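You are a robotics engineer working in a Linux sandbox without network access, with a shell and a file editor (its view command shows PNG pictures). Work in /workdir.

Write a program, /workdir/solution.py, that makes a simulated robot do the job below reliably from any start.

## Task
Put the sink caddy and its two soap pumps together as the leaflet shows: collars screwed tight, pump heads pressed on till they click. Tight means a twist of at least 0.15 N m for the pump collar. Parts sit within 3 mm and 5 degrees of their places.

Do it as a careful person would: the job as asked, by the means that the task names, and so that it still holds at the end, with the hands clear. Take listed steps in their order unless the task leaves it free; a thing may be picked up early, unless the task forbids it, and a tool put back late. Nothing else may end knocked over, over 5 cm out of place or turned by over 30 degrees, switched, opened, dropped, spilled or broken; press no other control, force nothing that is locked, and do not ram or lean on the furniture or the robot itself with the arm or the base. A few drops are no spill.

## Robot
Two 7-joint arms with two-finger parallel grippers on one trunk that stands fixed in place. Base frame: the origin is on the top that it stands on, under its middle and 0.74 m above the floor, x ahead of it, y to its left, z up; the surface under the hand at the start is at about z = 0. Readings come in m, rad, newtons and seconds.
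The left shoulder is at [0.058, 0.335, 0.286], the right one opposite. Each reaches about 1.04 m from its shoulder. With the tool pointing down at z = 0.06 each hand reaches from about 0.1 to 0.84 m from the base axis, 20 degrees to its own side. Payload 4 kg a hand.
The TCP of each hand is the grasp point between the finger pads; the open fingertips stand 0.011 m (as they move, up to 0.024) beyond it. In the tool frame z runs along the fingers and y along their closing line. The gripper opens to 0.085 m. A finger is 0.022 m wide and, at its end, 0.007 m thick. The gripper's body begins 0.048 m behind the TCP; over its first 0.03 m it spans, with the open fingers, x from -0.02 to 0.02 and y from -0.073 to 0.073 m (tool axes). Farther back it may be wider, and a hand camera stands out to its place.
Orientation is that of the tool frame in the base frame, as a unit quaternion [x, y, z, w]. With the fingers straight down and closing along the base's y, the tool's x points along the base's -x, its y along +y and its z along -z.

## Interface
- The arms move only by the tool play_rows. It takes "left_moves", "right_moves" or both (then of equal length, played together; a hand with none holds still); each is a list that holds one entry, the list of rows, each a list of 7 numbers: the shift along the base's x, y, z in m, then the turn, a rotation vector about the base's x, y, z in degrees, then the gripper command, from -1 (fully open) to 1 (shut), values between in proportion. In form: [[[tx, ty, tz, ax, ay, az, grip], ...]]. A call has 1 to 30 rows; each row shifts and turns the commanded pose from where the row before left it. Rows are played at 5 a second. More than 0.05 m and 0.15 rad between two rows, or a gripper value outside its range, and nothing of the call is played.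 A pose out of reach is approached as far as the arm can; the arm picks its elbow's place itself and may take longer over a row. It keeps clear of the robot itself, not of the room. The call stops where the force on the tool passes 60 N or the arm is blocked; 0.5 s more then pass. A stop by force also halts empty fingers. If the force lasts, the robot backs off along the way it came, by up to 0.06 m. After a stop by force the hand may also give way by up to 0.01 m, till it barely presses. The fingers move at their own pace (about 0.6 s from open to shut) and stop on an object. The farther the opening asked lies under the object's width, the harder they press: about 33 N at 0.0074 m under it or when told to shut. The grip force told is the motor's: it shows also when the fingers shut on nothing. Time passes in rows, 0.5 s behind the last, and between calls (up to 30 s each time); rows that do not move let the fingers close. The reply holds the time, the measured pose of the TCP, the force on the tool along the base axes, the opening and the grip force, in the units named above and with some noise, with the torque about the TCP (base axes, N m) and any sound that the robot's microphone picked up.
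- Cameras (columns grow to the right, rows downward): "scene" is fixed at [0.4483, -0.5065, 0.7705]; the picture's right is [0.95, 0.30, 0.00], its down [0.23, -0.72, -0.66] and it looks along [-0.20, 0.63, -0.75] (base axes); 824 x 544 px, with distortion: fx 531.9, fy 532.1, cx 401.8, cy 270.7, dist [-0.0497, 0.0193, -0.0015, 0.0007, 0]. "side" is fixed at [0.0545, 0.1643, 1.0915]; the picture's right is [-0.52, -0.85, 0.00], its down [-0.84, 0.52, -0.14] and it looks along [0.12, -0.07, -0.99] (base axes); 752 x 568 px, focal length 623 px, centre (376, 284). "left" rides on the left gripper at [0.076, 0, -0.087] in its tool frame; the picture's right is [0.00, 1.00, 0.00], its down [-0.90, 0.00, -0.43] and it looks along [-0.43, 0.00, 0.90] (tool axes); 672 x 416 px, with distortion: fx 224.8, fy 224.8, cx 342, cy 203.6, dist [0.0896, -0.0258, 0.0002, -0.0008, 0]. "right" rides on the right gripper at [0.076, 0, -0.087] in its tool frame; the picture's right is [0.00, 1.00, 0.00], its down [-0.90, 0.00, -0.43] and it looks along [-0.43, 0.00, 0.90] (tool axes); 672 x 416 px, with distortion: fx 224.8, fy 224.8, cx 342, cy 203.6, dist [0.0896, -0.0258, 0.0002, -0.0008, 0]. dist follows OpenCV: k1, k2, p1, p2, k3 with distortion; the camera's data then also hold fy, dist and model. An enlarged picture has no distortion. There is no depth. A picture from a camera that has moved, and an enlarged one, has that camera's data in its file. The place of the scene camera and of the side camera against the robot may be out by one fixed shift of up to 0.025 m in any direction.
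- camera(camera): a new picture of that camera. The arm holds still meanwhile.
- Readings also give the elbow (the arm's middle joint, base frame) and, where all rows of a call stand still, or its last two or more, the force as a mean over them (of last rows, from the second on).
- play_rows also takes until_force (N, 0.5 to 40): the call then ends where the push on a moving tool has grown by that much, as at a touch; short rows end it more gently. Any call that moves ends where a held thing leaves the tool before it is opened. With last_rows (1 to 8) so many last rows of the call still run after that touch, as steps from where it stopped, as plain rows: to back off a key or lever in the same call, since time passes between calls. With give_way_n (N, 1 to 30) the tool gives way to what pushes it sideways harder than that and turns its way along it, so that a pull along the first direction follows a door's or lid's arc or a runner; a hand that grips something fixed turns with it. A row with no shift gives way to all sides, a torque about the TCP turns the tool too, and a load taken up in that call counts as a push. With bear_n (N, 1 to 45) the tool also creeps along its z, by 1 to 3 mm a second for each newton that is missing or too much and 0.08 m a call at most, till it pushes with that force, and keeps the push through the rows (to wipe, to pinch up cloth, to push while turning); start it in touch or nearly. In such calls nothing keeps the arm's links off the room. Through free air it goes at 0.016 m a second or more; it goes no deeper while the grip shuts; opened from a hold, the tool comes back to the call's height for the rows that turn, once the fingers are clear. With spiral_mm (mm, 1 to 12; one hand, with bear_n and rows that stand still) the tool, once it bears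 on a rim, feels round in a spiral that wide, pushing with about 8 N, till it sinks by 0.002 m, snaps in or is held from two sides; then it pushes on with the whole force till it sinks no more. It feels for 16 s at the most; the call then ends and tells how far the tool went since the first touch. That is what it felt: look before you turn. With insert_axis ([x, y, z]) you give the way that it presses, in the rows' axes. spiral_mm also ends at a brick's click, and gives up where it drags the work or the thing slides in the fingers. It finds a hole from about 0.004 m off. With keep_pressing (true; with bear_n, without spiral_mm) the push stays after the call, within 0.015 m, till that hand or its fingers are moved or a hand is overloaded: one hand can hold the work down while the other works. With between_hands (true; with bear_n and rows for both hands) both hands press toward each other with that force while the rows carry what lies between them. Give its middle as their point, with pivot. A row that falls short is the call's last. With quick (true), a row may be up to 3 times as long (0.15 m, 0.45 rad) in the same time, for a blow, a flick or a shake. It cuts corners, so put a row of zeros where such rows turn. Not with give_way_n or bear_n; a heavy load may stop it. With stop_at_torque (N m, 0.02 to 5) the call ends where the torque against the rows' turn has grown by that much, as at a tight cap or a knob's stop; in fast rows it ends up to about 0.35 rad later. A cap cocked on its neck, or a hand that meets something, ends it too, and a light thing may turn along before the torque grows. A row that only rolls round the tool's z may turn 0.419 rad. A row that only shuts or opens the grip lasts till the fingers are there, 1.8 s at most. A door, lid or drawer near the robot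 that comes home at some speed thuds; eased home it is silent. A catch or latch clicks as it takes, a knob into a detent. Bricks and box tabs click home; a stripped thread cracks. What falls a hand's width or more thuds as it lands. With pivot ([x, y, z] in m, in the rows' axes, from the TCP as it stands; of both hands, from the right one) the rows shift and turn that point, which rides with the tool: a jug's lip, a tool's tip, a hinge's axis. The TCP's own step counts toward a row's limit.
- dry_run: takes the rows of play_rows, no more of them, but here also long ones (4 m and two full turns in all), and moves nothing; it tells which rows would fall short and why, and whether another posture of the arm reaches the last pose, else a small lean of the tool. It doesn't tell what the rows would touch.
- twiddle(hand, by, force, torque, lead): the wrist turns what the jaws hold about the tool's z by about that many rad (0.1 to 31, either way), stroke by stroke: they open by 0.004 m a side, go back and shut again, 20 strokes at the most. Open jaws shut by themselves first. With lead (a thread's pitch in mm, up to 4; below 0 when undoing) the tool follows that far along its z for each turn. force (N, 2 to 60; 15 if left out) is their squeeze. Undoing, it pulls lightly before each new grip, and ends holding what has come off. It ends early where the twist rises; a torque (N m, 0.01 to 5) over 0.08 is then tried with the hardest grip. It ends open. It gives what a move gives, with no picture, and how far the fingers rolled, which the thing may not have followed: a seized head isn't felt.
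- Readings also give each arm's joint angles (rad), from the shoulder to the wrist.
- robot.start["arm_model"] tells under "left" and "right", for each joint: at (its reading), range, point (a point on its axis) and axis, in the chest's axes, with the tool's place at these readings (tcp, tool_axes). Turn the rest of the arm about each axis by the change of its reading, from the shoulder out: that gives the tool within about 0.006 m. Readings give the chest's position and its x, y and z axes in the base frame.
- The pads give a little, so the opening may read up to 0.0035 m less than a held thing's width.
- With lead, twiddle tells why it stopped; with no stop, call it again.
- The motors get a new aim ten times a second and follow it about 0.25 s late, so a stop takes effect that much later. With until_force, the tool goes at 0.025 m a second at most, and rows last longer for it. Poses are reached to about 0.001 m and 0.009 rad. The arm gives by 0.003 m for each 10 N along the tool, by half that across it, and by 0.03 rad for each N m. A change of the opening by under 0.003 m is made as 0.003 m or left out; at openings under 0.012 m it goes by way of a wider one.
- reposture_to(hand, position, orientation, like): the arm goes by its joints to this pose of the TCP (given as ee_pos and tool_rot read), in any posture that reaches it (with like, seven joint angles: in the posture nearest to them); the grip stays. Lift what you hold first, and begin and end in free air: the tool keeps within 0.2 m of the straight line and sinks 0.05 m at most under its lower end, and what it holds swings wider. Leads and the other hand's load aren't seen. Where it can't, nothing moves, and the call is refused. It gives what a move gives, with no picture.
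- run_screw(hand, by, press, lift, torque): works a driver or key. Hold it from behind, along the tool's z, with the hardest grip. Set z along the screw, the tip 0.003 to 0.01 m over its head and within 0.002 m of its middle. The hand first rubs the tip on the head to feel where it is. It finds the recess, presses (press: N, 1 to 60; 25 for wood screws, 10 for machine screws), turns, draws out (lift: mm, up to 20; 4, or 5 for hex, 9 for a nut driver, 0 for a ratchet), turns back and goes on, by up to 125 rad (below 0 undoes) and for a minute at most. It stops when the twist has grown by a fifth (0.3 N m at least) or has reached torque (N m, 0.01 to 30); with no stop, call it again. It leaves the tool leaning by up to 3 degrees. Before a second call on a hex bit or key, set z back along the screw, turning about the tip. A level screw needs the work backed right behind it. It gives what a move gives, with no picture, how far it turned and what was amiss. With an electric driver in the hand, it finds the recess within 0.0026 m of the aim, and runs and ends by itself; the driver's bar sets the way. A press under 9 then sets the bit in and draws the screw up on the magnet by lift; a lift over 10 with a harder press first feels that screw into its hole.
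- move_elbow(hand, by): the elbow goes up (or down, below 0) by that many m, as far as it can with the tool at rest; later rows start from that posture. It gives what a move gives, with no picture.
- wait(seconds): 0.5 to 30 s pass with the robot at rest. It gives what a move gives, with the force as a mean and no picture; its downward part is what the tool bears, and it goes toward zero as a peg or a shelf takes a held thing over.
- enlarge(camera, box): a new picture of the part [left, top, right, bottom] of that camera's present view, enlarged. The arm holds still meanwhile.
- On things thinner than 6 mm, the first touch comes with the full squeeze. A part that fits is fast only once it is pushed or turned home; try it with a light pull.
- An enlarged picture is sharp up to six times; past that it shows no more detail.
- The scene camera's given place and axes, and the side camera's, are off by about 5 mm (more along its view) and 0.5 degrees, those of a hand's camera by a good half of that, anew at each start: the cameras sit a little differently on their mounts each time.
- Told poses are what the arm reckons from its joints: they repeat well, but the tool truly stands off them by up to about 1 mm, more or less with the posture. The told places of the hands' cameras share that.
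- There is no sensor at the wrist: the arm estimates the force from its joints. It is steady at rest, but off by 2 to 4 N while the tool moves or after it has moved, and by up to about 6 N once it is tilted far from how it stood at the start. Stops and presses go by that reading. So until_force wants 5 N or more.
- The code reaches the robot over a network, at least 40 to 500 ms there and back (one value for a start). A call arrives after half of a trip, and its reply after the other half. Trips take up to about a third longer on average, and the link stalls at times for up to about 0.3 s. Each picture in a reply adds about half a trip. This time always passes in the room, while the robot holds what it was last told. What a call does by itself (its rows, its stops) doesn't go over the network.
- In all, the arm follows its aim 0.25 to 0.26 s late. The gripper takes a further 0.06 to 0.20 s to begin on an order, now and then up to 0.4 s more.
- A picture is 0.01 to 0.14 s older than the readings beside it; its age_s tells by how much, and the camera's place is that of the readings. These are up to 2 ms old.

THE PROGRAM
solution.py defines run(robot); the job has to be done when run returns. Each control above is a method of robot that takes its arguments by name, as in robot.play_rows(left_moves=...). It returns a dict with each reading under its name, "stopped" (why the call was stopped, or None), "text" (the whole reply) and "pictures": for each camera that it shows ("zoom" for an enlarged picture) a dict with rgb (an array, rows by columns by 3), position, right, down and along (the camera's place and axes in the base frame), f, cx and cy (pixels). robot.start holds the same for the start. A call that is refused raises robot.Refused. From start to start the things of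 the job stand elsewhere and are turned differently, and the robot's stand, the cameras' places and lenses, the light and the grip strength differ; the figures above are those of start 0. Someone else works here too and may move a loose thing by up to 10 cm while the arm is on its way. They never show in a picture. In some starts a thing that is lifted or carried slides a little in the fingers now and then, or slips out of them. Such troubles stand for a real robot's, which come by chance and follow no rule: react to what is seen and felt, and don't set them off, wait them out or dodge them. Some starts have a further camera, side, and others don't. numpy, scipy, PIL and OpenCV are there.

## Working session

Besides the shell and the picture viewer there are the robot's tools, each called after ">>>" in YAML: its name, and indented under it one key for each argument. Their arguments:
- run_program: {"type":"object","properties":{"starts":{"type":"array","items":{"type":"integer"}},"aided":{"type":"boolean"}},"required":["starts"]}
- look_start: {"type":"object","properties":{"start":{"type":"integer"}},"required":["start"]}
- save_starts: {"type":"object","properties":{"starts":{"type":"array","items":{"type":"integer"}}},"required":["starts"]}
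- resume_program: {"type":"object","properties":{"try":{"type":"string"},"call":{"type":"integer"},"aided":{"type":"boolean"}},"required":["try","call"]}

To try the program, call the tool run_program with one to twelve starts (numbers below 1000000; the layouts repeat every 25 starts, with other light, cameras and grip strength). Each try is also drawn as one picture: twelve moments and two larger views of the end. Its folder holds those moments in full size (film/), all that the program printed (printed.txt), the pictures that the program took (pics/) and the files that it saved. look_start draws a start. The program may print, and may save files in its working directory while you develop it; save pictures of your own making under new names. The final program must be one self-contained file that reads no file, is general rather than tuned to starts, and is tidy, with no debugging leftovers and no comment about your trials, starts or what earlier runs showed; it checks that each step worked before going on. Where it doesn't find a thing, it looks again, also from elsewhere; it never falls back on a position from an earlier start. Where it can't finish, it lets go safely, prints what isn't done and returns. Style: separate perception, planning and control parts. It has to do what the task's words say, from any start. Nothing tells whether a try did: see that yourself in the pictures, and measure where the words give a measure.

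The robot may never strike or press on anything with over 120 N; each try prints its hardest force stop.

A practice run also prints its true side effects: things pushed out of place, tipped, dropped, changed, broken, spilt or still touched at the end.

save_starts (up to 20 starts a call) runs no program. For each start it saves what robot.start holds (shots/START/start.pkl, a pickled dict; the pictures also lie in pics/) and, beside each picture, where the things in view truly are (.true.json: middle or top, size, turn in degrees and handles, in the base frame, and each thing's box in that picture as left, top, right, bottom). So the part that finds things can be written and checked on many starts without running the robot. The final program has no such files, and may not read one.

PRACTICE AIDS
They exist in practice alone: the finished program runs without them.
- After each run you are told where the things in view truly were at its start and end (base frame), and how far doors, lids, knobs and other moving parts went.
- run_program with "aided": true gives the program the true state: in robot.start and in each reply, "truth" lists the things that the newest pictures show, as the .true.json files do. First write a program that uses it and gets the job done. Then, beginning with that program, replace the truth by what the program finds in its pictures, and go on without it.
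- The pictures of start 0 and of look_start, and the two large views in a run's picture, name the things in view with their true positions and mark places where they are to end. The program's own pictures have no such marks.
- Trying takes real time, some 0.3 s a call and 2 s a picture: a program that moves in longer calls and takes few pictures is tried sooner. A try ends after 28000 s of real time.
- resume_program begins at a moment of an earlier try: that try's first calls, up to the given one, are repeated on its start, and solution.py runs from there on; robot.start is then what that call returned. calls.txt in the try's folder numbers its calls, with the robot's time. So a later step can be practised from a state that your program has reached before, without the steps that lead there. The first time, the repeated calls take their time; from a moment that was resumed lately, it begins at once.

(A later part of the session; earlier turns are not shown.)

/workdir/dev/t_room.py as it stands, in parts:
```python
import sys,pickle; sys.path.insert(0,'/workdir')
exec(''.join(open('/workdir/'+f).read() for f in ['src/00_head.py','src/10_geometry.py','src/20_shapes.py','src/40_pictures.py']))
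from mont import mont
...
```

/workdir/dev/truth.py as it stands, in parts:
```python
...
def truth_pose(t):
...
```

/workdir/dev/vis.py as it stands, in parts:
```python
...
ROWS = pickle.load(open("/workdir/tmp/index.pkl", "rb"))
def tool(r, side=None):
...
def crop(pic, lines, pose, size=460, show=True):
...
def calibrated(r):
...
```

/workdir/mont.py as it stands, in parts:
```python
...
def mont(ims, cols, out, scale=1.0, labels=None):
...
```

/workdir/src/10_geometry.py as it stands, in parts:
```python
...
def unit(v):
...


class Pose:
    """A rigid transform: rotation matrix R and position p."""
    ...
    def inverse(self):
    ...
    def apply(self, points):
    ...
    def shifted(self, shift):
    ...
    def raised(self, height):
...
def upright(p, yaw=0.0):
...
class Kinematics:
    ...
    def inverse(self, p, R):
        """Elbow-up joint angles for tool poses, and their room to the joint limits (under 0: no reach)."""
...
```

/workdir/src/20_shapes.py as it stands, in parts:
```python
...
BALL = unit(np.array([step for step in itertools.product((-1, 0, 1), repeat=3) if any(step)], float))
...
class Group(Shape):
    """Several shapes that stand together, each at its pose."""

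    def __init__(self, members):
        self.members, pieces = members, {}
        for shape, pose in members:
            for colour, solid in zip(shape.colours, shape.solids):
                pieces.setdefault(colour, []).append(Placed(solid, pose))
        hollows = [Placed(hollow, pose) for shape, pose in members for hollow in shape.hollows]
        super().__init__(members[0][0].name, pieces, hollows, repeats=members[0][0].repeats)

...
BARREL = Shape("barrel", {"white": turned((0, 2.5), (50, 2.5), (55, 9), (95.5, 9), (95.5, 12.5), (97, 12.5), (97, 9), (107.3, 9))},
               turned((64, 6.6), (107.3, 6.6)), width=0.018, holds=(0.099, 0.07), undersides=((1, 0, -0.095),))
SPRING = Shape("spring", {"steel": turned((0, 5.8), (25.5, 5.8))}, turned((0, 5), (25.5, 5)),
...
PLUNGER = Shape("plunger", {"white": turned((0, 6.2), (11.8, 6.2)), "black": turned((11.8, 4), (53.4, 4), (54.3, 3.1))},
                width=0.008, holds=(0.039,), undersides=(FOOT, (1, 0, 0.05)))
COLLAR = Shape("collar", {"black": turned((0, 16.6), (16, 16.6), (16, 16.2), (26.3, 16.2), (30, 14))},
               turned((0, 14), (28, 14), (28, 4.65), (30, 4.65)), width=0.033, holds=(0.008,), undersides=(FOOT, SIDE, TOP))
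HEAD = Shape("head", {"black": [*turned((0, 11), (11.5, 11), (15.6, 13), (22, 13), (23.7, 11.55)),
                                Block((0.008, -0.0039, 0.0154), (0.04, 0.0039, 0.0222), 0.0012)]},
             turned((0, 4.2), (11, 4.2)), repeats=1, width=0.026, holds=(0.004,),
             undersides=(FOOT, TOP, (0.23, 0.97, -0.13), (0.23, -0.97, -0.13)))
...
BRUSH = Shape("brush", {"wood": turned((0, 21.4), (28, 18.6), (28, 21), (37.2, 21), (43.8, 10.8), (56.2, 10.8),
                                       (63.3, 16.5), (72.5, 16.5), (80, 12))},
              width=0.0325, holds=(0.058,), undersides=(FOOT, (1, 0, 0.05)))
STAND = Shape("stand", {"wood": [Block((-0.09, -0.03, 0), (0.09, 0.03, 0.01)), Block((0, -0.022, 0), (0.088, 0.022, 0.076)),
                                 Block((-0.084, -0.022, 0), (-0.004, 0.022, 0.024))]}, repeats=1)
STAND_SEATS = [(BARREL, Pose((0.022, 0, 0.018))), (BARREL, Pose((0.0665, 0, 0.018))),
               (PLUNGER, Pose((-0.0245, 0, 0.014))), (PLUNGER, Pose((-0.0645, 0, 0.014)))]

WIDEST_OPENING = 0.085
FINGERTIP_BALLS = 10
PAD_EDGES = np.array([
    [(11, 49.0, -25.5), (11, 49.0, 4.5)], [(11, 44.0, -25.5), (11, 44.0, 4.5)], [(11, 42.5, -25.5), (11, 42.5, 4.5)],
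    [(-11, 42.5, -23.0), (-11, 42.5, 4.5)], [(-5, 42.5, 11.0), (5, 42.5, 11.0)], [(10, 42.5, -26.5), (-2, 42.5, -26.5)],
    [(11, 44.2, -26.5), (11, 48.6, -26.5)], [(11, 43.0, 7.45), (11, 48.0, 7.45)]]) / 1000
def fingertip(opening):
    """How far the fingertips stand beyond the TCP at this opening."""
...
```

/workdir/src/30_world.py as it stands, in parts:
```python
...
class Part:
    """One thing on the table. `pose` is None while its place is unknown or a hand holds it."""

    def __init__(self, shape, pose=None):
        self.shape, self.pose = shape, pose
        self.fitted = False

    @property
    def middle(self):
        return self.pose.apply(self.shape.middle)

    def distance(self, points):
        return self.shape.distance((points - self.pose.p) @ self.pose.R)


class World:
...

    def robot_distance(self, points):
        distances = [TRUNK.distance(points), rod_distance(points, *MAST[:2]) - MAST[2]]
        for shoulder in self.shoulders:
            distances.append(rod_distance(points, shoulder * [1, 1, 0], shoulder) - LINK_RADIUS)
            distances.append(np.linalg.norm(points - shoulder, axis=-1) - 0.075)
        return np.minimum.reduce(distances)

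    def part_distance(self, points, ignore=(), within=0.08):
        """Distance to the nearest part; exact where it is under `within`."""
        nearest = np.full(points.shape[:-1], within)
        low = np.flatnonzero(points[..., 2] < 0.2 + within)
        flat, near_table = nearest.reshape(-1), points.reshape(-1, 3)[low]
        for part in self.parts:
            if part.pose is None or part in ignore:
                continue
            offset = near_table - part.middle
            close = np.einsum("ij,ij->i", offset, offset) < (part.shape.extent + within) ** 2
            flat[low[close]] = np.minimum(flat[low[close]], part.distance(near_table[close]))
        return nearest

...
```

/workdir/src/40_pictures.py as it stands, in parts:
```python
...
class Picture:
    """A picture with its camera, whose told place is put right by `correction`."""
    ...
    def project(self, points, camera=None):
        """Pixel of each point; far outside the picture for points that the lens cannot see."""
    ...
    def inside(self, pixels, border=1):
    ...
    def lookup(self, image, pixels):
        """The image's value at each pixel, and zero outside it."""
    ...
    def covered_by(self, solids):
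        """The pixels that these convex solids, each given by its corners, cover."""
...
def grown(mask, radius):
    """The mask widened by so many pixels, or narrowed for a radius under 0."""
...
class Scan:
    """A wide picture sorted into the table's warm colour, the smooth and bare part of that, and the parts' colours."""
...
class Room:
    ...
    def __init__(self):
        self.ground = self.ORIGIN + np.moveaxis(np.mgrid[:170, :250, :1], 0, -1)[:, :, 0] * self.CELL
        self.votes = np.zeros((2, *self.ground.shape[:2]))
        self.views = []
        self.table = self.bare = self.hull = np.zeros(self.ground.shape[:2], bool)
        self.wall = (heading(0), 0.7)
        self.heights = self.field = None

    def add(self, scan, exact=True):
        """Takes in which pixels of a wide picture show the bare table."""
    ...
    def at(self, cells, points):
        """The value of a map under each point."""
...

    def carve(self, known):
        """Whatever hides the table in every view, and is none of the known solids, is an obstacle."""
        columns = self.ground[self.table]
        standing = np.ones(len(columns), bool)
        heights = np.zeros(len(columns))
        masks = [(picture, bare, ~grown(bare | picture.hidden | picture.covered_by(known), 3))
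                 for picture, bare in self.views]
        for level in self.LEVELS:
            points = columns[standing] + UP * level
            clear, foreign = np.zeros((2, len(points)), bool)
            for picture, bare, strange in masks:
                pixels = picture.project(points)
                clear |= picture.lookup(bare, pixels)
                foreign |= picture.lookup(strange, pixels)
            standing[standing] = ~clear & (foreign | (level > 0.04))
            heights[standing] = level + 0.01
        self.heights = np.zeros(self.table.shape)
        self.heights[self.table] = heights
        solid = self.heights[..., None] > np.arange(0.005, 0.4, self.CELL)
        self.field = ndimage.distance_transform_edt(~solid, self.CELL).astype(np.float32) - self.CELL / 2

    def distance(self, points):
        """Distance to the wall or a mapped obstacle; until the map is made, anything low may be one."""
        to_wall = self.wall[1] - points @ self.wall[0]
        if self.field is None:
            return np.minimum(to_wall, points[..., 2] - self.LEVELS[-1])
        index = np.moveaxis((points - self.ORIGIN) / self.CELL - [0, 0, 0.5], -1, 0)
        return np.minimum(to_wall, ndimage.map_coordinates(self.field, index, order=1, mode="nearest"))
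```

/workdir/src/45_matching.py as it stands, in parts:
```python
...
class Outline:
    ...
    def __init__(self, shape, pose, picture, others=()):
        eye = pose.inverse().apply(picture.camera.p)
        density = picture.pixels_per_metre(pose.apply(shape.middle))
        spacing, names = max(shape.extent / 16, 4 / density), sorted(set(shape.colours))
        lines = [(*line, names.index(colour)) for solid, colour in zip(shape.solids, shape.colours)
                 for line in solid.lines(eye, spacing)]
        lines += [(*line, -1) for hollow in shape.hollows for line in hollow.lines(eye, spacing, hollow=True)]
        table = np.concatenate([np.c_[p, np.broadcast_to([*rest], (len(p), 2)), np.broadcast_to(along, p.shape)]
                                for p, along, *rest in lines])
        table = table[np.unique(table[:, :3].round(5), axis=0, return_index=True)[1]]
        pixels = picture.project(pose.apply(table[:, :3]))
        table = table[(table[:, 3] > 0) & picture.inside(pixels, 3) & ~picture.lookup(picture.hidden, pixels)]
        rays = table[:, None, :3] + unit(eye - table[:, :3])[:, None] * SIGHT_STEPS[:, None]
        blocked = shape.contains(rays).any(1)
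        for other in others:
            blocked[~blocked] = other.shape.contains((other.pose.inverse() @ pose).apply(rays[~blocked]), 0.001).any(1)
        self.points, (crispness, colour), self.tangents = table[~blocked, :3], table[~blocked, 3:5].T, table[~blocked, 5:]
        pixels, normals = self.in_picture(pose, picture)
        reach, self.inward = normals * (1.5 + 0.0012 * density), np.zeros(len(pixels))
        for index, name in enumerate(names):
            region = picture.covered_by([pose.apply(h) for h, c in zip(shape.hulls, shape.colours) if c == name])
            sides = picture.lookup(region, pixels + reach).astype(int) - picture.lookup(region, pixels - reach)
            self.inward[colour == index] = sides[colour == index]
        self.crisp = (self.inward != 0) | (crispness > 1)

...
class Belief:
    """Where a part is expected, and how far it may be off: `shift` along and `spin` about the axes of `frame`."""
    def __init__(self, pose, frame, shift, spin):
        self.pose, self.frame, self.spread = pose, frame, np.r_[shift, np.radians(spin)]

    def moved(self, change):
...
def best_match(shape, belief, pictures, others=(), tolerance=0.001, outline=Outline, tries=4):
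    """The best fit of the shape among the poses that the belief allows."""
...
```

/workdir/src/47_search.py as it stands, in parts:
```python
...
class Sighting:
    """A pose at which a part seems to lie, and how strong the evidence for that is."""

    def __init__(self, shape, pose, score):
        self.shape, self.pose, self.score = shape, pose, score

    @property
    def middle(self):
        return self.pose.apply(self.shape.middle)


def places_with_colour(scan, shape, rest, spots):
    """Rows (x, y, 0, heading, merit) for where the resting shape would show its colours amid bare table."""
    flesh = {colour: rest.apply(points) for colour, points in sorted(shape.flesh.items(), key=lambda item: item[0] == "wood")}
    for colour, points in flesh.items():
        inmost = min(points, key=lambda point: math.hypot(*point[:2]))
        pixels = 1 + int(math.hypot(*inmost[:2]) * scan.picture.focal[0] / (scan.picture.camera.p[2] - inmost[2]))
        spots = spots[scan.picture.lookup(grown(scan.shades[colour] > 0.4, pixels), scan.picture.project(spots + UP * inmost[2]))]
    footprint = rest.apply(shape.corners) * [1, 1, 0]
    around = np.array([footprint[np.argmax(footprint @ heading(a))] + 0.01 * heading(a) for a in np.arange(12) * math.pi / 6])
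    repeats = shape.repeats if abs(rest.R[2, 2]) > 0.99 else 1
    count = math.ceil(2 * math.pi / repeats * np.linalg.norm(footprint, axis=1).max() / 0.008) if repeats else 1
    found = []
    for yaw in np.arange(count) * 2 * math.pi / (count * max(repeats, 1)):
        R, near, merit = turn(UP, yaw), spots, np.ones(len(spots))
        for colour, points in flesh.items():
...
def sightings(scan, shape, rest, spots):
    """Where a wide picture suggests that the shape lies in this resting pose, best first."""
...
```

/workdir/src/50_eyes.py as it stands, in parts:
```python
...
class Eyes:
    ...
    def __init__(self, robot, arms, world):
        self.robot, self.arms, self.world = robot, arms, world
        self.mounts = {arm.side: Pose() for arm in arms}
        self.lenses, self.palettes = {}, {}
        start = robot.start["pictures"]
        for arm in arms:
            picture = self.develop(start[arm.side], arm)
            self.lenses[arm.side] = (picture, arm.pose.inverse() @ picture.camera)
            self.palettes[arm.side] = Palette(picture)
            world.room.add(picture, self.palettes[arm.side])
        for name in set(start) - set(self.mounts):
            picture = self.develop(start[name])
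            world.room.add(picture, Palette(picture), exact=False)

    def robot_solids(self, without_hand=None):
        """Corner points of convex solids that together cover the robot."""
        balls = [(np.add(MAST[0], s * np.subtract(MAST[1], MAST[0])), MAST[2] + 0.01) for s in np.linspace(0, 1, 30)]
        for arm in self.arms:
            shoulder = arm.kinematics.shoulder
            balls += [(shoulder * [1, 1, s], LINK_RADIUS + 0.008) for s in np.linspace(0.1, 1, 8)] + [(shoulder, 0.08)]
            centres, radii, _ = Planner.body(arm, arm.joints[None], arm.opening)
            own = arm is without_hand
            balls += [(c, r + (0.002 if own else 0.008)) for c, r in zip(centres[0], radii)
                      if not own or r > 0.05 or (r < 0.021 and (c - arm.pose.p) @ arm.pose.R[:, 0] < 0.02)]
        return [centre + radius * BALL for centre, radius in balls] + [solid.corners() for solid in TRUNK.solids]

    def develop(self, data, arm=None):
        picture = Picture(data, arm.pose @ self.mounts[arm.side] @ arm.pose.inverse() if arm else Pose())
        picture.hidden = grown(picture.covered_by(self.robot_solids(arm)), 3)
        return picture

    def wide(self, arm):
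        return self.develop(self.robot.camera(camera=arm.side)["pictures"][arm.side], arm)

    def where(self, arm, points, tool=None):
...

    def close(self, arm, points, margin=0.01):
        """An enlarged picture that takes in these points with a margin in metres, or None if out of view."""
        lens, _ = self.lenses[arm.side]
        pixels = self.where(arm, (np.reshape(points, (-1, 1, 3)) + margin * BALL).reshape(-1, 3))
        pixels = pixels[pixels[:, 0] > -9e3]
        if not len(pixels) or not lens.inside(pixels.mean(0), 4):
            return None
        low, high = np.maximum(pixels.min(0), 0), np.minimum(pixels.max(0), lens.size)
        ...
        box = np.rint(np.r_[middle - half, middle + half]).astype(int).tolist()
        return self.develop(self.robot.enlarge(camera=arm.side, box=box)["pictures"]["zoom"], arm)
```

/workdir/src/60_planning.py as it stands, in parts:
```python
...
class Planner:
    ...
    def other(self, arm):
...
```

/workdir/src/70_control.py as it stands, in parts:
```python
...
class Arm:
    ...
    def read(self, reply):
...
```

```bash
cd /workdir; grep -A40 "grip head" runs/014_start75/log.txt | sed -e "s/{'right_moves.*until_force'/{until_force/" -e "s/(' bottle.*('plunger/('plunger/" | cut -c1-330; sed -n 1,8p dev/log.py
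```

```text
  211    2 grip head 0.0256 [3.1 0.7 3.9]
  215    2 elbow left [-0.436  0.265 -0.496  2.126  0.178  0.791 -1.691] [-0.435  0.267 -0.496  2.126  0.178  0.791 -1.691] [-0.03  0.22  0.    2.14 -0.    0.78 -1.49]
  224    2 travel left 3 [0.374  0.093  0.2194] dq 1.31
  230    2   truth [('plunger', [0.374, 0.093, 0.135], [0.108, 0.162], 18.0, 0), (' collar', [0.375, 0.093, 0.114], [0.099, 0.129], 2.0, 0), ('mp head', [0.378, 0.081, 0.177], [0.164, 0.19], 9.0, 3)]
  234    2 play_rows {'left_moves': [[[0, 0, -0.003, 0, 0, 0, 1], [0, 0, -0.003, 0, 0, 0, 1], [0, 0, -0.003, 0, 0, 0, 1], [0, 0, -0.003, 0, 0, 0, 1], [0, 0, -0.003, 0, 0, 0, 1], [0, 0, -0.003, 0, 0, 0, 1], [0, 0, -0.003, 0, 0, 0, 1], [0, 0, -0.003, 0, 0, 0, 1], [0, 0, -0.003, 0, 0, 0, 1], [0, 0, -0.003, 0, 0, 0, 1], [0, 0, -0.00
  235    2   truth [('plunger', [0.375, 0.094, 0.136], [0.109, 0.163], 20.0, 1), (' collar', [0.375, 0.093, 0.114], [0.099, 0.129], 2.0, 0), ('mp head', [0.377, 0.08, 0.168], [0.155, 0.181], 9.0, 3)]
  239    2 play_rows {'left_moves': [[[0, 0, -0.003, 0, 0, 0, 1], [0, 0, -0.003, 0, 0, 0, 1], [0, 0, -0.003, 0, 0, 0, 1], [0, 0, -0.003, 0, 0, 0, 1], [0, 0, -0.003, 0, 0, 0, 1], [0, 0, -0.003, 0, 0, 0, 1], [0, 0, -0.003, 0, 0, 0, 1], [0, 0, -0.003, 0, 0, 0, 1], [0, 0, -0.003, 0, 0, 0, 1], [0, 0, -0.003, 0, 0, 0, 1], [0, 0, -0.00
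  240    2   truth [('plunger', [0.376, 0.094, 0.135], [0.108, 0.162], 20.0, 1), (' collar', [0.376, 0.093, 0.114], [0.099, 0.129], 2.0, 0), ('mp head', [0.378, 0.08, 0.165], [0.152, 0.178], 9.0, 3)]
  244    2 play_rows {'left_moves': [[[0, 0, -0.003, 0, 0, 0, 1], [0, 0, -0.003, 0, 0, 0, 1], [0, 0, -0.003, 0, 0, 0, 1], [0, 0, -0.003, 0, 0, 0, 1], [0, 0, -0.003, 0, 0, 0, 1], [0, 0, -0.003, 0, 0, 0, 1], [0, 0, -0.003, 0, 0, 0, 1], [0, 0, -0.003, 0, 0, 0, 1], [0, 0, -0.003, 0, 0, 0, 1], [0, 0, -0.003, 0, 0, 0, 1], [0, 0, -0.00
  246    2   truth [('plunger', [0.375, 0.094, 0.138], [0.11, 0.165], 20.0, 1), (' collar', [0.375, 0.094, 0.114], [0.099, 0.129], 2.0, 0), ('mp head', [0.377, 0.08, 0.163], [0.15, 0.176], 9.0, 3)]
  251    2 play_rows {'left_moves': [[[0, 0, -0.003, 0, 0, 0, 1], [0, 0, -0.003, 0, 0, 0, 1], [0, 0, -0.003, 0, 0, 0, 1], [0, 0, -0.003, 0, 0, 0, 1], [0, 0, -0.003, 0, 0, 0, 1], [0, 0, -0.003, 0, 0, 0, 1], [0, 0, -0.003, 0, 0, 0, 1], [0, 0, -0.003, 0, 0, 0, 1], [0, 0, -0.003, 0, 0, 0, 1], [0, 0, -0.003, 0, 0, 0, 1], [0, 0, -0.00
  253    2   truth [('plunger', [0.375, 0.093, 0.134], [0.107, 0.162], 20.0, 2), (' collar', [0.375, 0.093, 0.114], [0.099, 0.129], 2.0, 0), ('mp head', [0.378, 0.079, 0.16], [0.147, 0.173], 9.0, 2)]
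  261    2 play_rows {'left_moves': [[[0, 0, -0.003, 0, 0, 0, 1], [0, 0, -0.003, 0, 0, 0, 1], [0, 0, -0.003, 0, 0, 0, 1], [0, 0, -0.003, 0, 0, 0, 1], [0, 0, -0.003, 0, 0, 0, 1], [0, 0, -0.003, 0, 0, 0, 1], [0, 0, -0.003, 0, 0, 0, 1], [0, 0, -0.003, 0, 0, 0, 1], [0, 0, -0.003, 0, 0, 0, 1], [0, 0, -0.003, 0, 0, 0, 1], [0, 0, -0.00
  262    2   truth [('plunger', [0.376, 0.093, 0.134], [0.107, 0.161], 20.0, 3), (' collar', [0.375, 0.093, 0.114], [0.099, 0.129], 2.0, 0), ('mp head', [0.379, 0.079, 0.159], [0.146, 0.173], 8.0, 3)]
  269    2 play_rows {'left_moves': [[[0, 0, 0.003, 0, 0, 0, 1], [0, 0, 0.003, 0, 0, 0, 1], [0, 0, 0.003, 0, 0, 0, 1], [0, 0, 0.003, 0, 0, 0, 1], [0, 0, 0.003, 0, 0, 0, 1], [0, 0, 0.003, 0, 0, 0, 1], [0, 0, 0.003, 0, 0, 0, 1], [0, 0, 0.003, 0, 0, 0, 1]]], 'until_force': 6} -> stopped in row 8 (left hand): the force on the tool c
  271    2   truth [('plunger', [0.375, 0.095, 0.14], [0.113, 0.167], 19.0, 2), (' collar', [0.375, 0.095, 0.114], [0.099, 0.129], 2.0, 1), ('mp head', [0.377, 0.081, 0.166], [0.153, 0.179], 8.0, 3)]
  276    2   truth [('plunger', [0.375, 0.093, 0.135], [0.108, 0.162], 21.0, 0), (' collar', [0.376, 0.094, 0.114], [0.099, 0.129], 2.0, 0), ('mp head', [0.377, 0.08, 0.161], [0.148, 0.174], 10.0, 2)]
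  277    2   truth [('plunger', [0.375, 0.093, 0.135], [0.108, 0.162], 21.0, 0), (' collar', [0.376, 0.094, 0.114], [0.099, 0.129], 2.0, 0), ('mp head', [0.377, 0.08, 0.161], [0.148, 0.174], 10.0, 2)]

import time as _time
_T0 = _time.time()
np.set_printoptions(precision=4, suppress=True, linewidth=200)
def log(*a):
    with open("log.txt", "a") as f:
        print("%5.0f %4.0f" % (_time.time() - _T0, _time.process_time()), *a, file=f)
```

```bash
cd /workdir
python - <<'EOF'
p = "src/30_world.py"; s = open(p).read()
s = s.replace('''    """One thing on the table. `pose` is None while its place is unknown or a hand holds it."""

    def __init__(self, shape, pose=None):
        self.shape, self.pose = shape, pose
        self.fitted = False
''', '''    """One thing, on the table or in its `carrier`. `pose` is None while its place is unknown or a hand holds it."""

    def __init__(self, shape, pose=None, carrier=None):
        self.shape, self.pose, self.carrier = shape, pose, carrier
''')
s = s.replace('''    def distance(self, points):
        return self.shape.distance((points - self.pose.p) @ self.pose.R)
''', '''    @property
    def top(self):
        return self.pose.apply(UP * self.shape.height)

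    @property
    def corners(self):
        return self.pose.apply(self.shape.corners)

    def distance(self, points):
        return self.shape.distance((points - self.pose.p) @ self.pose.R)
''')
s = s.replace('''    def robot_distance(self, points):''', '''    @property
    def placed(self):
        return [part for part in self.parts if part.pose]

    def riders(self, carrier):
        return [part for part in self.placed if part.carrier is carrier]

    def move(self, part, pose):
        """Puts a part at a new pose, with all that it carries."""
        for rider in self.riders(part):
            rider.pose = pose @ part.pose.inverse() @ rider.pose
        part.pose = pose

    def with_riders(self, part):
        """The shape of a part together with all that it carries."""
        members = [(rider.shape, part.pose.inverse() @ rider.pose) for rider in self.riders(part)]
        return Group([(part.shape, Pose()), *members], repeats=1) if members else part.shape

    def robot_distance(self, points):''')
s = s.replace('''        for part in self.parts:
            if part.pose is None or part in ignore:
                continue
''', '''        for part in self.placed:
            if part in ignore:
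                continue
''')
open(p, "w").write(s)

p = "src/20_shapes.py"; s = open(p).read()
s = s.replace("    def __init__(self, members):\n        self.members, pieces", "    def __init__(self, members, repeats):\n        self.members, pieces").replace("repeats=members[0][0].repeats)", "repeats=repeats)")
s = s.replace("holds=(0.099, 0.07)", "holds=(0.099,)").replace("width=0.008, holds=(0.039,)", "width=0.008, holds=(0.030, 0.039)")
s = s.replace('''Pose((-0.0645, 0, 0.014)))]
''', '''Pose((-0.0645, 0, 0.014)))]
FULL_STAND = Group([(STAND, Pose()), *STAND_SEATS], repeats=1)
''')
open(p, "w").write(s)

p = "src/40_pictures.py"; s = open(p).read()
a = s.index("    def carve(self, known):"); b = s.index("        for level in self.LEVELS:")
s = s[:a] + '''    def carve(self, parts):
        """Whatever hides the table in every view, and has never been taken for a part, is an obstacle."""
        self.excused += [(part.pose.apply(solid.corners())[:, None] + 0.004 * BALL).reshape(-1, 3)
                         for part in parts for solid in part.shape.solids]
        inland = grown(self.hull, -3) | self.table & (self.ground @ self.wall[0] > self.wall[1] - 0.3)
        columns = self.ground[inland]
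        standing = np.ones(len(columns), bool)
        heights = np.zeros(len(columns))
        masks = [(picture, bare, ~grown(bare | picture.hidden | picture.covered_by(self.excused), 3))
                 for picture, bare in self.views]
''' + s[b:]
s = s.replace("self.heights[self.table] = heights", "self.heights[inland] = heights").replace("        self.views = []\n", "        self.views, self.excused = [], []\n")
open(p, "w").write(s)

p = "src/45_matching.py"; s = open(p).read()
s = s.replace('''        table = table[(table[:, 3] > 0) & picture.inside(pixels, 3) & ~picture.lookup(picture.hidden, pixels)]
''', '''        in_view = picture.inside(pixels, 3) & ~picture.lookup(picture.hidden, pixels)
        table, self.share_in_view = table[(table[:, 3] > 0) & in_view], in_view.mean()
''')
s = s.replace('''        self.pose, self.frame, self.spread = pose, frame, np.r_[shift, np.radians(spin)]
''', '''        self.pose, self.frame, self.spread = pose, frame, np.r_[shift, np.radians(spin)] + 1e-6

    @classmethod
    def resting(cls, shape, pose, slack, lean=0.2):
        """For a part that stands or lies, and whose outline may be off by `slack`."""
        axis = pose.R[:, 2]
        frame = upright(pose.apply(shape.middle), math.atan2(axis[1], axis[0]))
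        swing = math.degrees(slack / shape.extent)
        if abs(axis[2]) > 0.9:
            return cls(pose, frame, [slack, slack, 0.001], [lean, lean, swing * bool(shape.repeats)])
        return cls(pose, frame, [slack, slack, 0.001], [4 * (shape is HEAD), 1.5, swing])
''')
open(p, "w").write(s)

p = "src/50_eyes.py"; s = open(p).read()
a = s.index("        self.lenses, self.palettes"); b = s.index("    def robot_solids")
s = s[:a] + '''        self.lenses = {}
        for arm in arms:
            lens = Picture(robot.start["pictures"][arm.side])
            self.lenses[arm.side] = (lens, arm.pose.inverse() @ lens.camera)
        for name in set(robot.start["pictures"]) - set(self.mounts):
            world.room.add(Scan(self.develop(robot.start["pictures"][name])), exact=False)

    def calibrate(self, arm):
        """Finds how the camera really sits on the hand, from the pads of the open fingers."""
        pads = [arm.pose.apply(PAD_EDGES * [1, side, 1]) for side in (-1, 1)]
        pictures = [self.close(arm, pad, 0.012, masked=False) for pad in pads]
        lens, camera = self.lenses[arm.side]
        belief = Belief(arm.pose, arm.pose @ Pose(camera.p), [0.003] * 3, [0.35] * 3)
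        match = best_match(BRUSH, belief, pictures, tolerance=0.0007, outline=PadOutline)
        if match.support > 0.6:
            self.mounts[arm.side] = match.pose.inverse() @ arm.pose
            self.lenses[arm.side] = (lens, self.mounts[arm.side] @ camera)
        return match.support > 0.6

''' + s[b:]
s = s.replace('''    def develop(self, data, arm=None):
        picture = Picture(data, arm.pose @ self.mounts[arm.side] @ arm.pose.inverse() if arm else Pose())
        picture.hidden = grown(picture.covered_by(self.robot_solids(arm)), 3)
        return picture

    def wide(self, arm):
        return self.develop(self.robot.camera(camera=arm.side)["pictures"][arm.side], arm)
''', '''    def develop(self, data, arm=None, masked=True):
        picture = Picture(data, arm.pose @ self.mounts[arm.side] @ arm.pose.inverse() if arm else Pose())
        if masked:
            picture.hidden = grown(picture.covered_by(self.robot_solids(arm)), 2)
        return picture

    def scan(self, arm):
        """A wide picture, sorted by colour, which also goes into the map of the room."""
        picture = self.develop(self.robot.camera(camera=arm.side)["pictures"][arm.side], arm)
        loads = [other.pose.apply(other.load) for other in self.arms if other.held]
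        picture.hidden |= grown(picture.covered_by(loads), 6)
        scan = Scan(picture)
        self.world.room.add(scan)
        return scan
''')
s = s.replace("def close(self, arm, points, margin=0.01):", "def close(self, arm, points, margin=0.01, masked=True):").replace('''["pictures"]["zoom"], arm)''', '''["pictures"]["zoom"], arm, masked)''')
s += '''

class Inspector:
    """Tells from pictures what lies where, and keeps the world up to date."""

    SURE = 0.5
    SEEN = 0.3
    LEAN = {BARREL: 1.0, PLUNGER: 2.0, COLLAR: 1.0, HEAD: 1.0, BRUSH: 1.0}

    def __init__(self, eyes, world):
        self.eyes, self.world = eyes, world
        self.rejected = []

    def spots_in(self, picture, spacing):
        """Points of the table that a picture shows steeply enough."""
        steps = np.arange(-0.55, 0.55, spacing)
        spots = np.stack(np.meshgrid(steps, steps, [0]), -1).reshape(-1, 3) + picture.camera.p * [1, 1, 0]
        spots = spots[(unit(picture.camera.p - spots)[:, 2] > 0.6) & picture.inside(picture.project(spots))]
        return spots[self.world.room.at(self.world.room.table, spots)]

    def identify(self, arm, scan, shape, rests, count, ignore=()):
        """The poses of up to `count` parts of this shape that the scan suggests and a closer look bears out."""
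        spots = self.spots_in(scan.picture, 0.004 if shape.extent < 0.06 else 0.007)
        seen = sorted((s for rest in rests for s in sightings(scan, shape, rest, spots)), key=lambda s: -s.score)
        others = [part for part in self.world.placed if part not in ignore]
        found, looks = [], count + 1 + len(rests)
        for sighting in seen:
            refusals = sum(sighting.is_like(earlier) for earlier in self.rejected)
            taken = [part.distance(sighting.middle) < 0.004 for part in others]
            if not looks or len(found) == count or refusals > 1 or any(taken):
                continue
            looks -= 1
            picture = self.eyes.close(arm, sighting.pose.apply(shape.corners), 0.015)
            belief = Belief.resting(shape, sighting.pose, max(0.004, shape.extent / 20))
            match = picture and best_match(shape, belief, [picture], self.near(others, sighting.middle),
                                           max(0.0012, shape.extent / 40))
            if match and match.support > self.SURE and match.views[0][1].share_in_view > 0.55:
                found.append(match.pose)
                others.append(Part(shape, match.pose))
            else:
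                self.rejected.append(sighting)
        return found

    @staticmethod
    def near(parts, point):
        return [part for part in parts if np.linalg.norm(part.middle - point) < part.shape.extent + 0.12]

    def measure(self, arm, part, pictures, slack):
        """Fits a part near where it is believed to be; tells whether it is there."""
        others = [other for other in self.world.placed if other is not part]
        if arm.held:
            others.append(Part(arm.held.shape, arm.pose @ arm.in_hand))
        belief = Belief.resting(part.shape, part.pose, slack, self.LEAN.get(part.shape, 0.2) if part.carrier else 0.2)
        match = all(pictures) and best_match(part.shape, belief, pictures, self.near(others, part.middle))
        if not match or match.support < self.SEEN:
            return False
        self.world.move(part, match.pose)
        return True

    def measure_held(self, arm):
        """Finds how the held part sits between the fingers, where it may have slid."""
        shape, pose = arm.held.shape, arm.pose @ arm.in_hand
        picture = self.eyes.close(arm, pose.apply(shape.corners), 0.01, masked=False)
        grip = arm.pose @ Pose(UP * (fingertip(shape.width) - 0.01))
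        sideways = 0.0005 + 0.004 * abs(arm.pose.R[2, 0])
        firm = best_match(shape, Belief(pose, grip, [0.0004, 0.0002, 0.0006], [0.2, 0.4, 0.5]), [picture], tries=1)
        slid = best_match(shape, Belief(pose, grip, [sideways, 0.0002, 0.0045], [0.2, 2.0, 0.5]), [picture])
        match = slid if slid.support > firm.support + 0.05 else firm
        if match.support > self.SEEN:
            arm.in_hand = arm.pose.inverse() @ match.pose
'''
open(p, "w").write(s)
p = "src/47_search.py"; s = open(p).read()
s = s.replace('''        return self.pose.apply(self.shape.middle)
''', '''        return self.pose.apply(self.shape.middle)

    def is_like(self, other):
        return (self.shape is other.shape and np.linalg.norm(self.middle - other.middle) < 0.012
                and self.pose.R[:, 2] @ other.pose.R[:, 2] > 0.8)
''')
open(p, "w").write(s)
EOF
cat > dev/t_held.py <<'EOF'
from vis import *
np.set_printoptions(precision=2, suppress=True, linewidth=200)
ims = []; labs = []
for name in sys.argv[1].split(","):
    shape = NAMES[name]; out = []
    for r in ROWS:
        if r["key"] != "zoom" or not r["tag"].startswith(("lifted", "carried", "back")) or not r["tag"].endswith(shape.name): continue
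        T = tool(r); ts = [t for t in r["truth"] if t["name"] == name and np.linalg.norm(np.array(t["centre"]) - T.p) < 0.08 and t["tilt"] < 1.5]
        if not ts: continue
        t = ts[0]; pic = calibrated(r); pic.hidden[:] = False; pose = truth_pose(t)
        y = T.inverse().apply(pose.apply(shape.middle))[1]; pose = pose.shifted(-y * T.R[:, 1])
        grip = T @ Pose(UP * (fingertip(shape.width) - 0.01)); row = []
        firm = best_match(shape, Belief(pose, grip, [0.0004, 0.0002, 0.0006], [0.2, 0.4, 0.5]), [pic], tries=1)
        off = pose.raised(0.006)
        bad = best_match(shape, Belief(off, grip, [0.0004, 0.0002, 0.0006], [0.2, 0.4, 0.5]), [pic], tries=1)
        slid = best_match(shape, Belief(off, grip, [0.0005, 0.0002, 0.0045], [0.2, 2.0, 0.5]), [pic])
        out.append([firm.support, bad.support, slid.support, *(T.R.T @ (firm.pose.p - pose.p) * 1000), *(T.R.T @ (slid.pose.p - pose.p) * 1000), firm.swell * 1000])
        if len(out) in (1, 7, 14, 25) and slid.views: ims.append(crop(pic, slid.views[0][1], slid.pose, 380)); labs.append(name)
    out = np.array(out); print(name, len(out), "\n  med", np.median(out, 0), "\n  p10", np.percentile(out, 10, 0), "\n  p90", np.percentile(out, 90, 0))
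mont(ims, 4, "/workdir/tmp/m%s.png" % sys.argv[2], 1, labs)
EOF
cd dev; export OMP_NUM_THREADS=1; python t_held.py "pump spring,pump plunger,pump collar,pump head" 1 > ../tmp/o1 & python t_held.py "pump barrel,amber soap bottle,brush cup,pot brush" 2; wait; cat ../tmp/o1
```

```text
pump barrel 64 
  med [ 0.34  0.29  0.38 -0.12  0.11  0.07 -0.6   0.04  0.75 -0.01] 
  p10 [ 0.2   0.17  0.23 -0.47 -0.65 -0.25 -3.23 -0.63 -6.83 -0.06] 
  p90 [0.49 0.38 0.52 0.2  0.72 0.37 2.53 0.77 2.86 0.04]
amber soap bottle 29 
  med [ 0.57  0.33  0.6  -0.16 -0.01 -0.15 -0.24 -0.    0.   -0.02] 
  p10 [ 0.32  0.16  0.43 -0.96 -0.31 -0.64 -1.09 -0.29 -3.87 -0.06] 
  p90 [0.7  0.4  0.75 0.4  0.36 0.36 1.44 0.28 1.54 0.03]
brush cup 24 
  med [ 0.79  0.52  0.78  0.08  0.03 -0.09 -0.64  0.03 -0.76  0.04] 
  p10 [ 0.31  0.25  0.46 -0.94 -0.57 -0.93 -1.73 -0.52 -2.6  -0.02] 
  p90 [0.88 0.72 0.86 0.66 0.45 0.89 1.12 0.68 3.36 0.11]
pump spring 51 
  med [ 0.51  0.54  0.6  -0.09 -0.02 -0.03  0.05 -0.01 -5.92 -0.06] 
  p10 [ 0.32  0.42  0.49 -0.39 -0.57 -0.3  -3.05 -0.65 -9.94 -0.19] 
  p90 [ 0.68  0.68  0.73  0.25  0.6   0.27  2.12  0.71 -0.06  0.11]
pump plunger 59 
  med [ 0.66  0.37  0.66 -0.31  0.09 -0.04 -0.61  0.06 -0.51 -0.05] 
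  p10 [  0.25   0.18   0.27  -0.96  -0.66  -0.52  -1.96  -0.87 -10.81  -0.11] 
  p90 [0.76 0.5  0.76 0.09 0.89 0.63 0.13 0.87 2.87 0.04]
pump collar 53 
  med [ 0.66  0.37  0.65 -0.17  0.07 -0.16 -0.38  0.11 -0.5  -0.03] 
  p10 [ 0.34  0.31  0.41 -0.73 -0.41 -0.65 -2.57 -0.39 -3.8  -0.09] 
  p90 [0.71 0.54 0.72 0.37 0.49 0.59 0.48 0.41 6.38 0.05]
pump head 49 
  med [ 0.53  0.19  0.55 -0.13  0.1   0.01 -0.24  0.07  0.24 -0.02] 
  p10 [ 0.25  0.15  0.27 -0.57 -0.43 -0.79 -1.76 -0.33 -1.43 -0.09] 
  p90 [0.71 0.26 0.71 0.19 0.28 0.49 0.16 0.32 1.53 0.03]
numpy/_core/fromnumeric.py:3860: RuntimeWarning: Mean of empty slice.
  return _methods._mean(a, axis=axis, dtype=dtype,
numpy/_core/_methods.py:144: RuntimeWarning: invalid value encountered in scalar divide
  ret = ret.dtype.type(ret / rcount)
Traceback (most recent call last):
  File "/workdir/dev/t_held.py", line 19, in <module>
    out = np.array(out); print(name, len(out), "\n  med", np.median(out, 0), "\n  p10", np.percentile(out, 10, 0), "\n  p90", np.percentile(out, 90, 0))
                                                                                        ~~~~~~~~~~~~~^^^^^^^^^^^^
IndexError: index -1 is out of bounds for axis 0 with size 0
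```

View /workdir/tmp/m1.png

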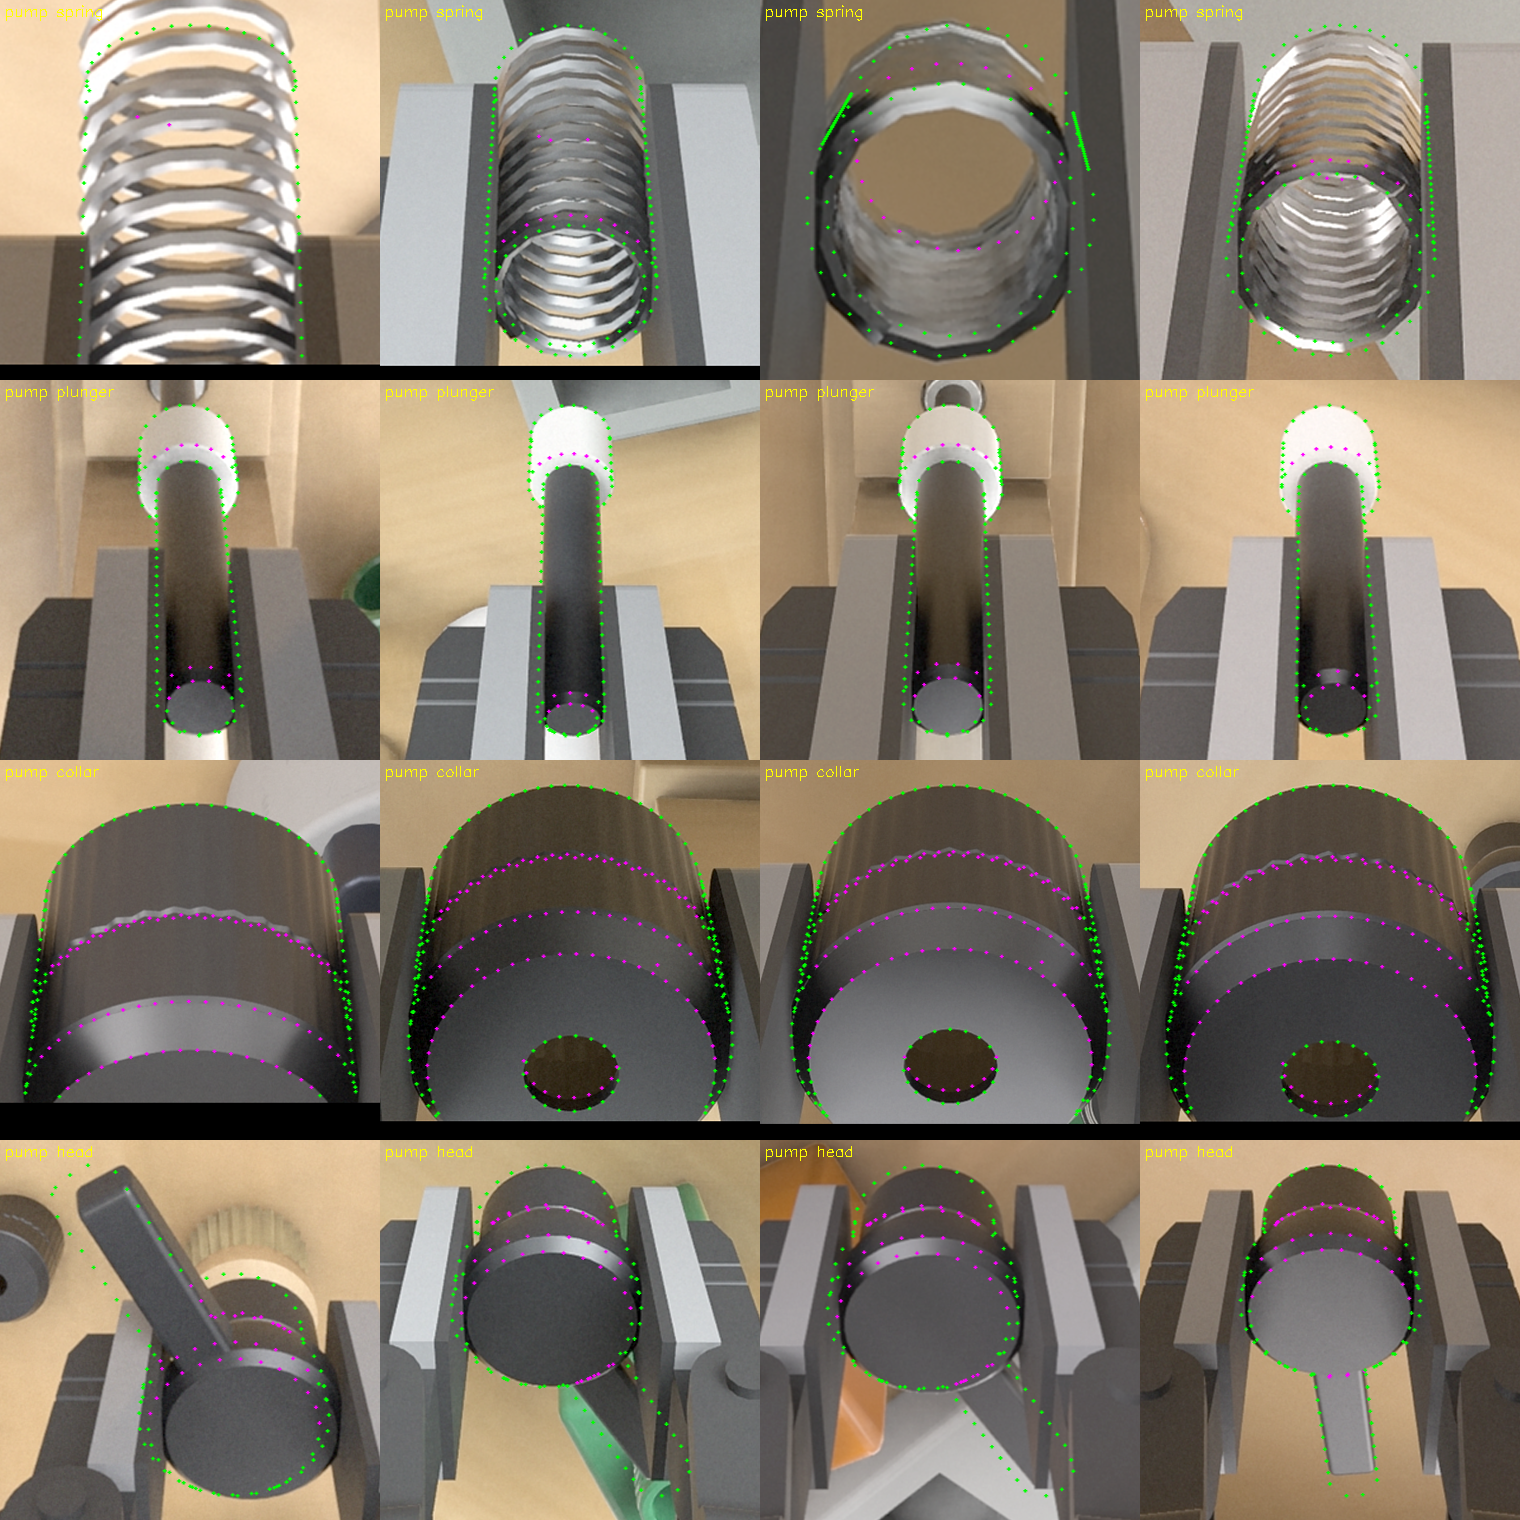

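```bash
cd /workdir; grep -h "SLID" runs/015*/log.txt runs/017*/log.txt | cut -c11-120 | awk '{print}' | sort -k3,3 -s | head -90; cd dev; python t_held.py "pump barrel,green soap bottle,brush cup" 2 > /dev/null
```

```text
 SLID back amber bottle [-0.0009 -0.0003  0.0045] tilt 1
 SLID carried amber bottle [-0.0025  0.0001  0.0039] tilt 1
 SLID back amber bottle [-0.0016 -0.0005  0.004 ] tilt 1
 SLID back barrel [ 0.0007  0.0007 -0.0003] tilt 4
 SLID carried collar [-0.0002 -0.0004 -0.0051] tilt 1
 SLID back collar [ 0.0011 -0.0001 -0.0046] tilt 0
 SLID carried collar [ 0.0005  0.     -0.0041] tilt 0
 SLID back collar [-0.0014  0.0003 -0.0042] tilt 0
 SLID back cup [0.0028 0.0005 0.0038] tilt 2
 SLID carried green bottle [-0.0002 -0.0004  0.0035] tilt 1
 SLID back green bottle [ 0.0001 -0.0009  0.0033] tilt 0
 SLID carried green bottle [-0.0023 -0.0003  0.0057] tilt 1
 SLID back green bottle [0.0001 0.0002 0.0106] tilt 1
 SLID back head [-0.0006 -0.0001  0.0034] tilt 2
 SLID carried plunger [-0.0027  0.0005 -0.0015] tilt 0
 SLID back spring [ 0.0003 -0.0003  0.0024] tilt 4
```

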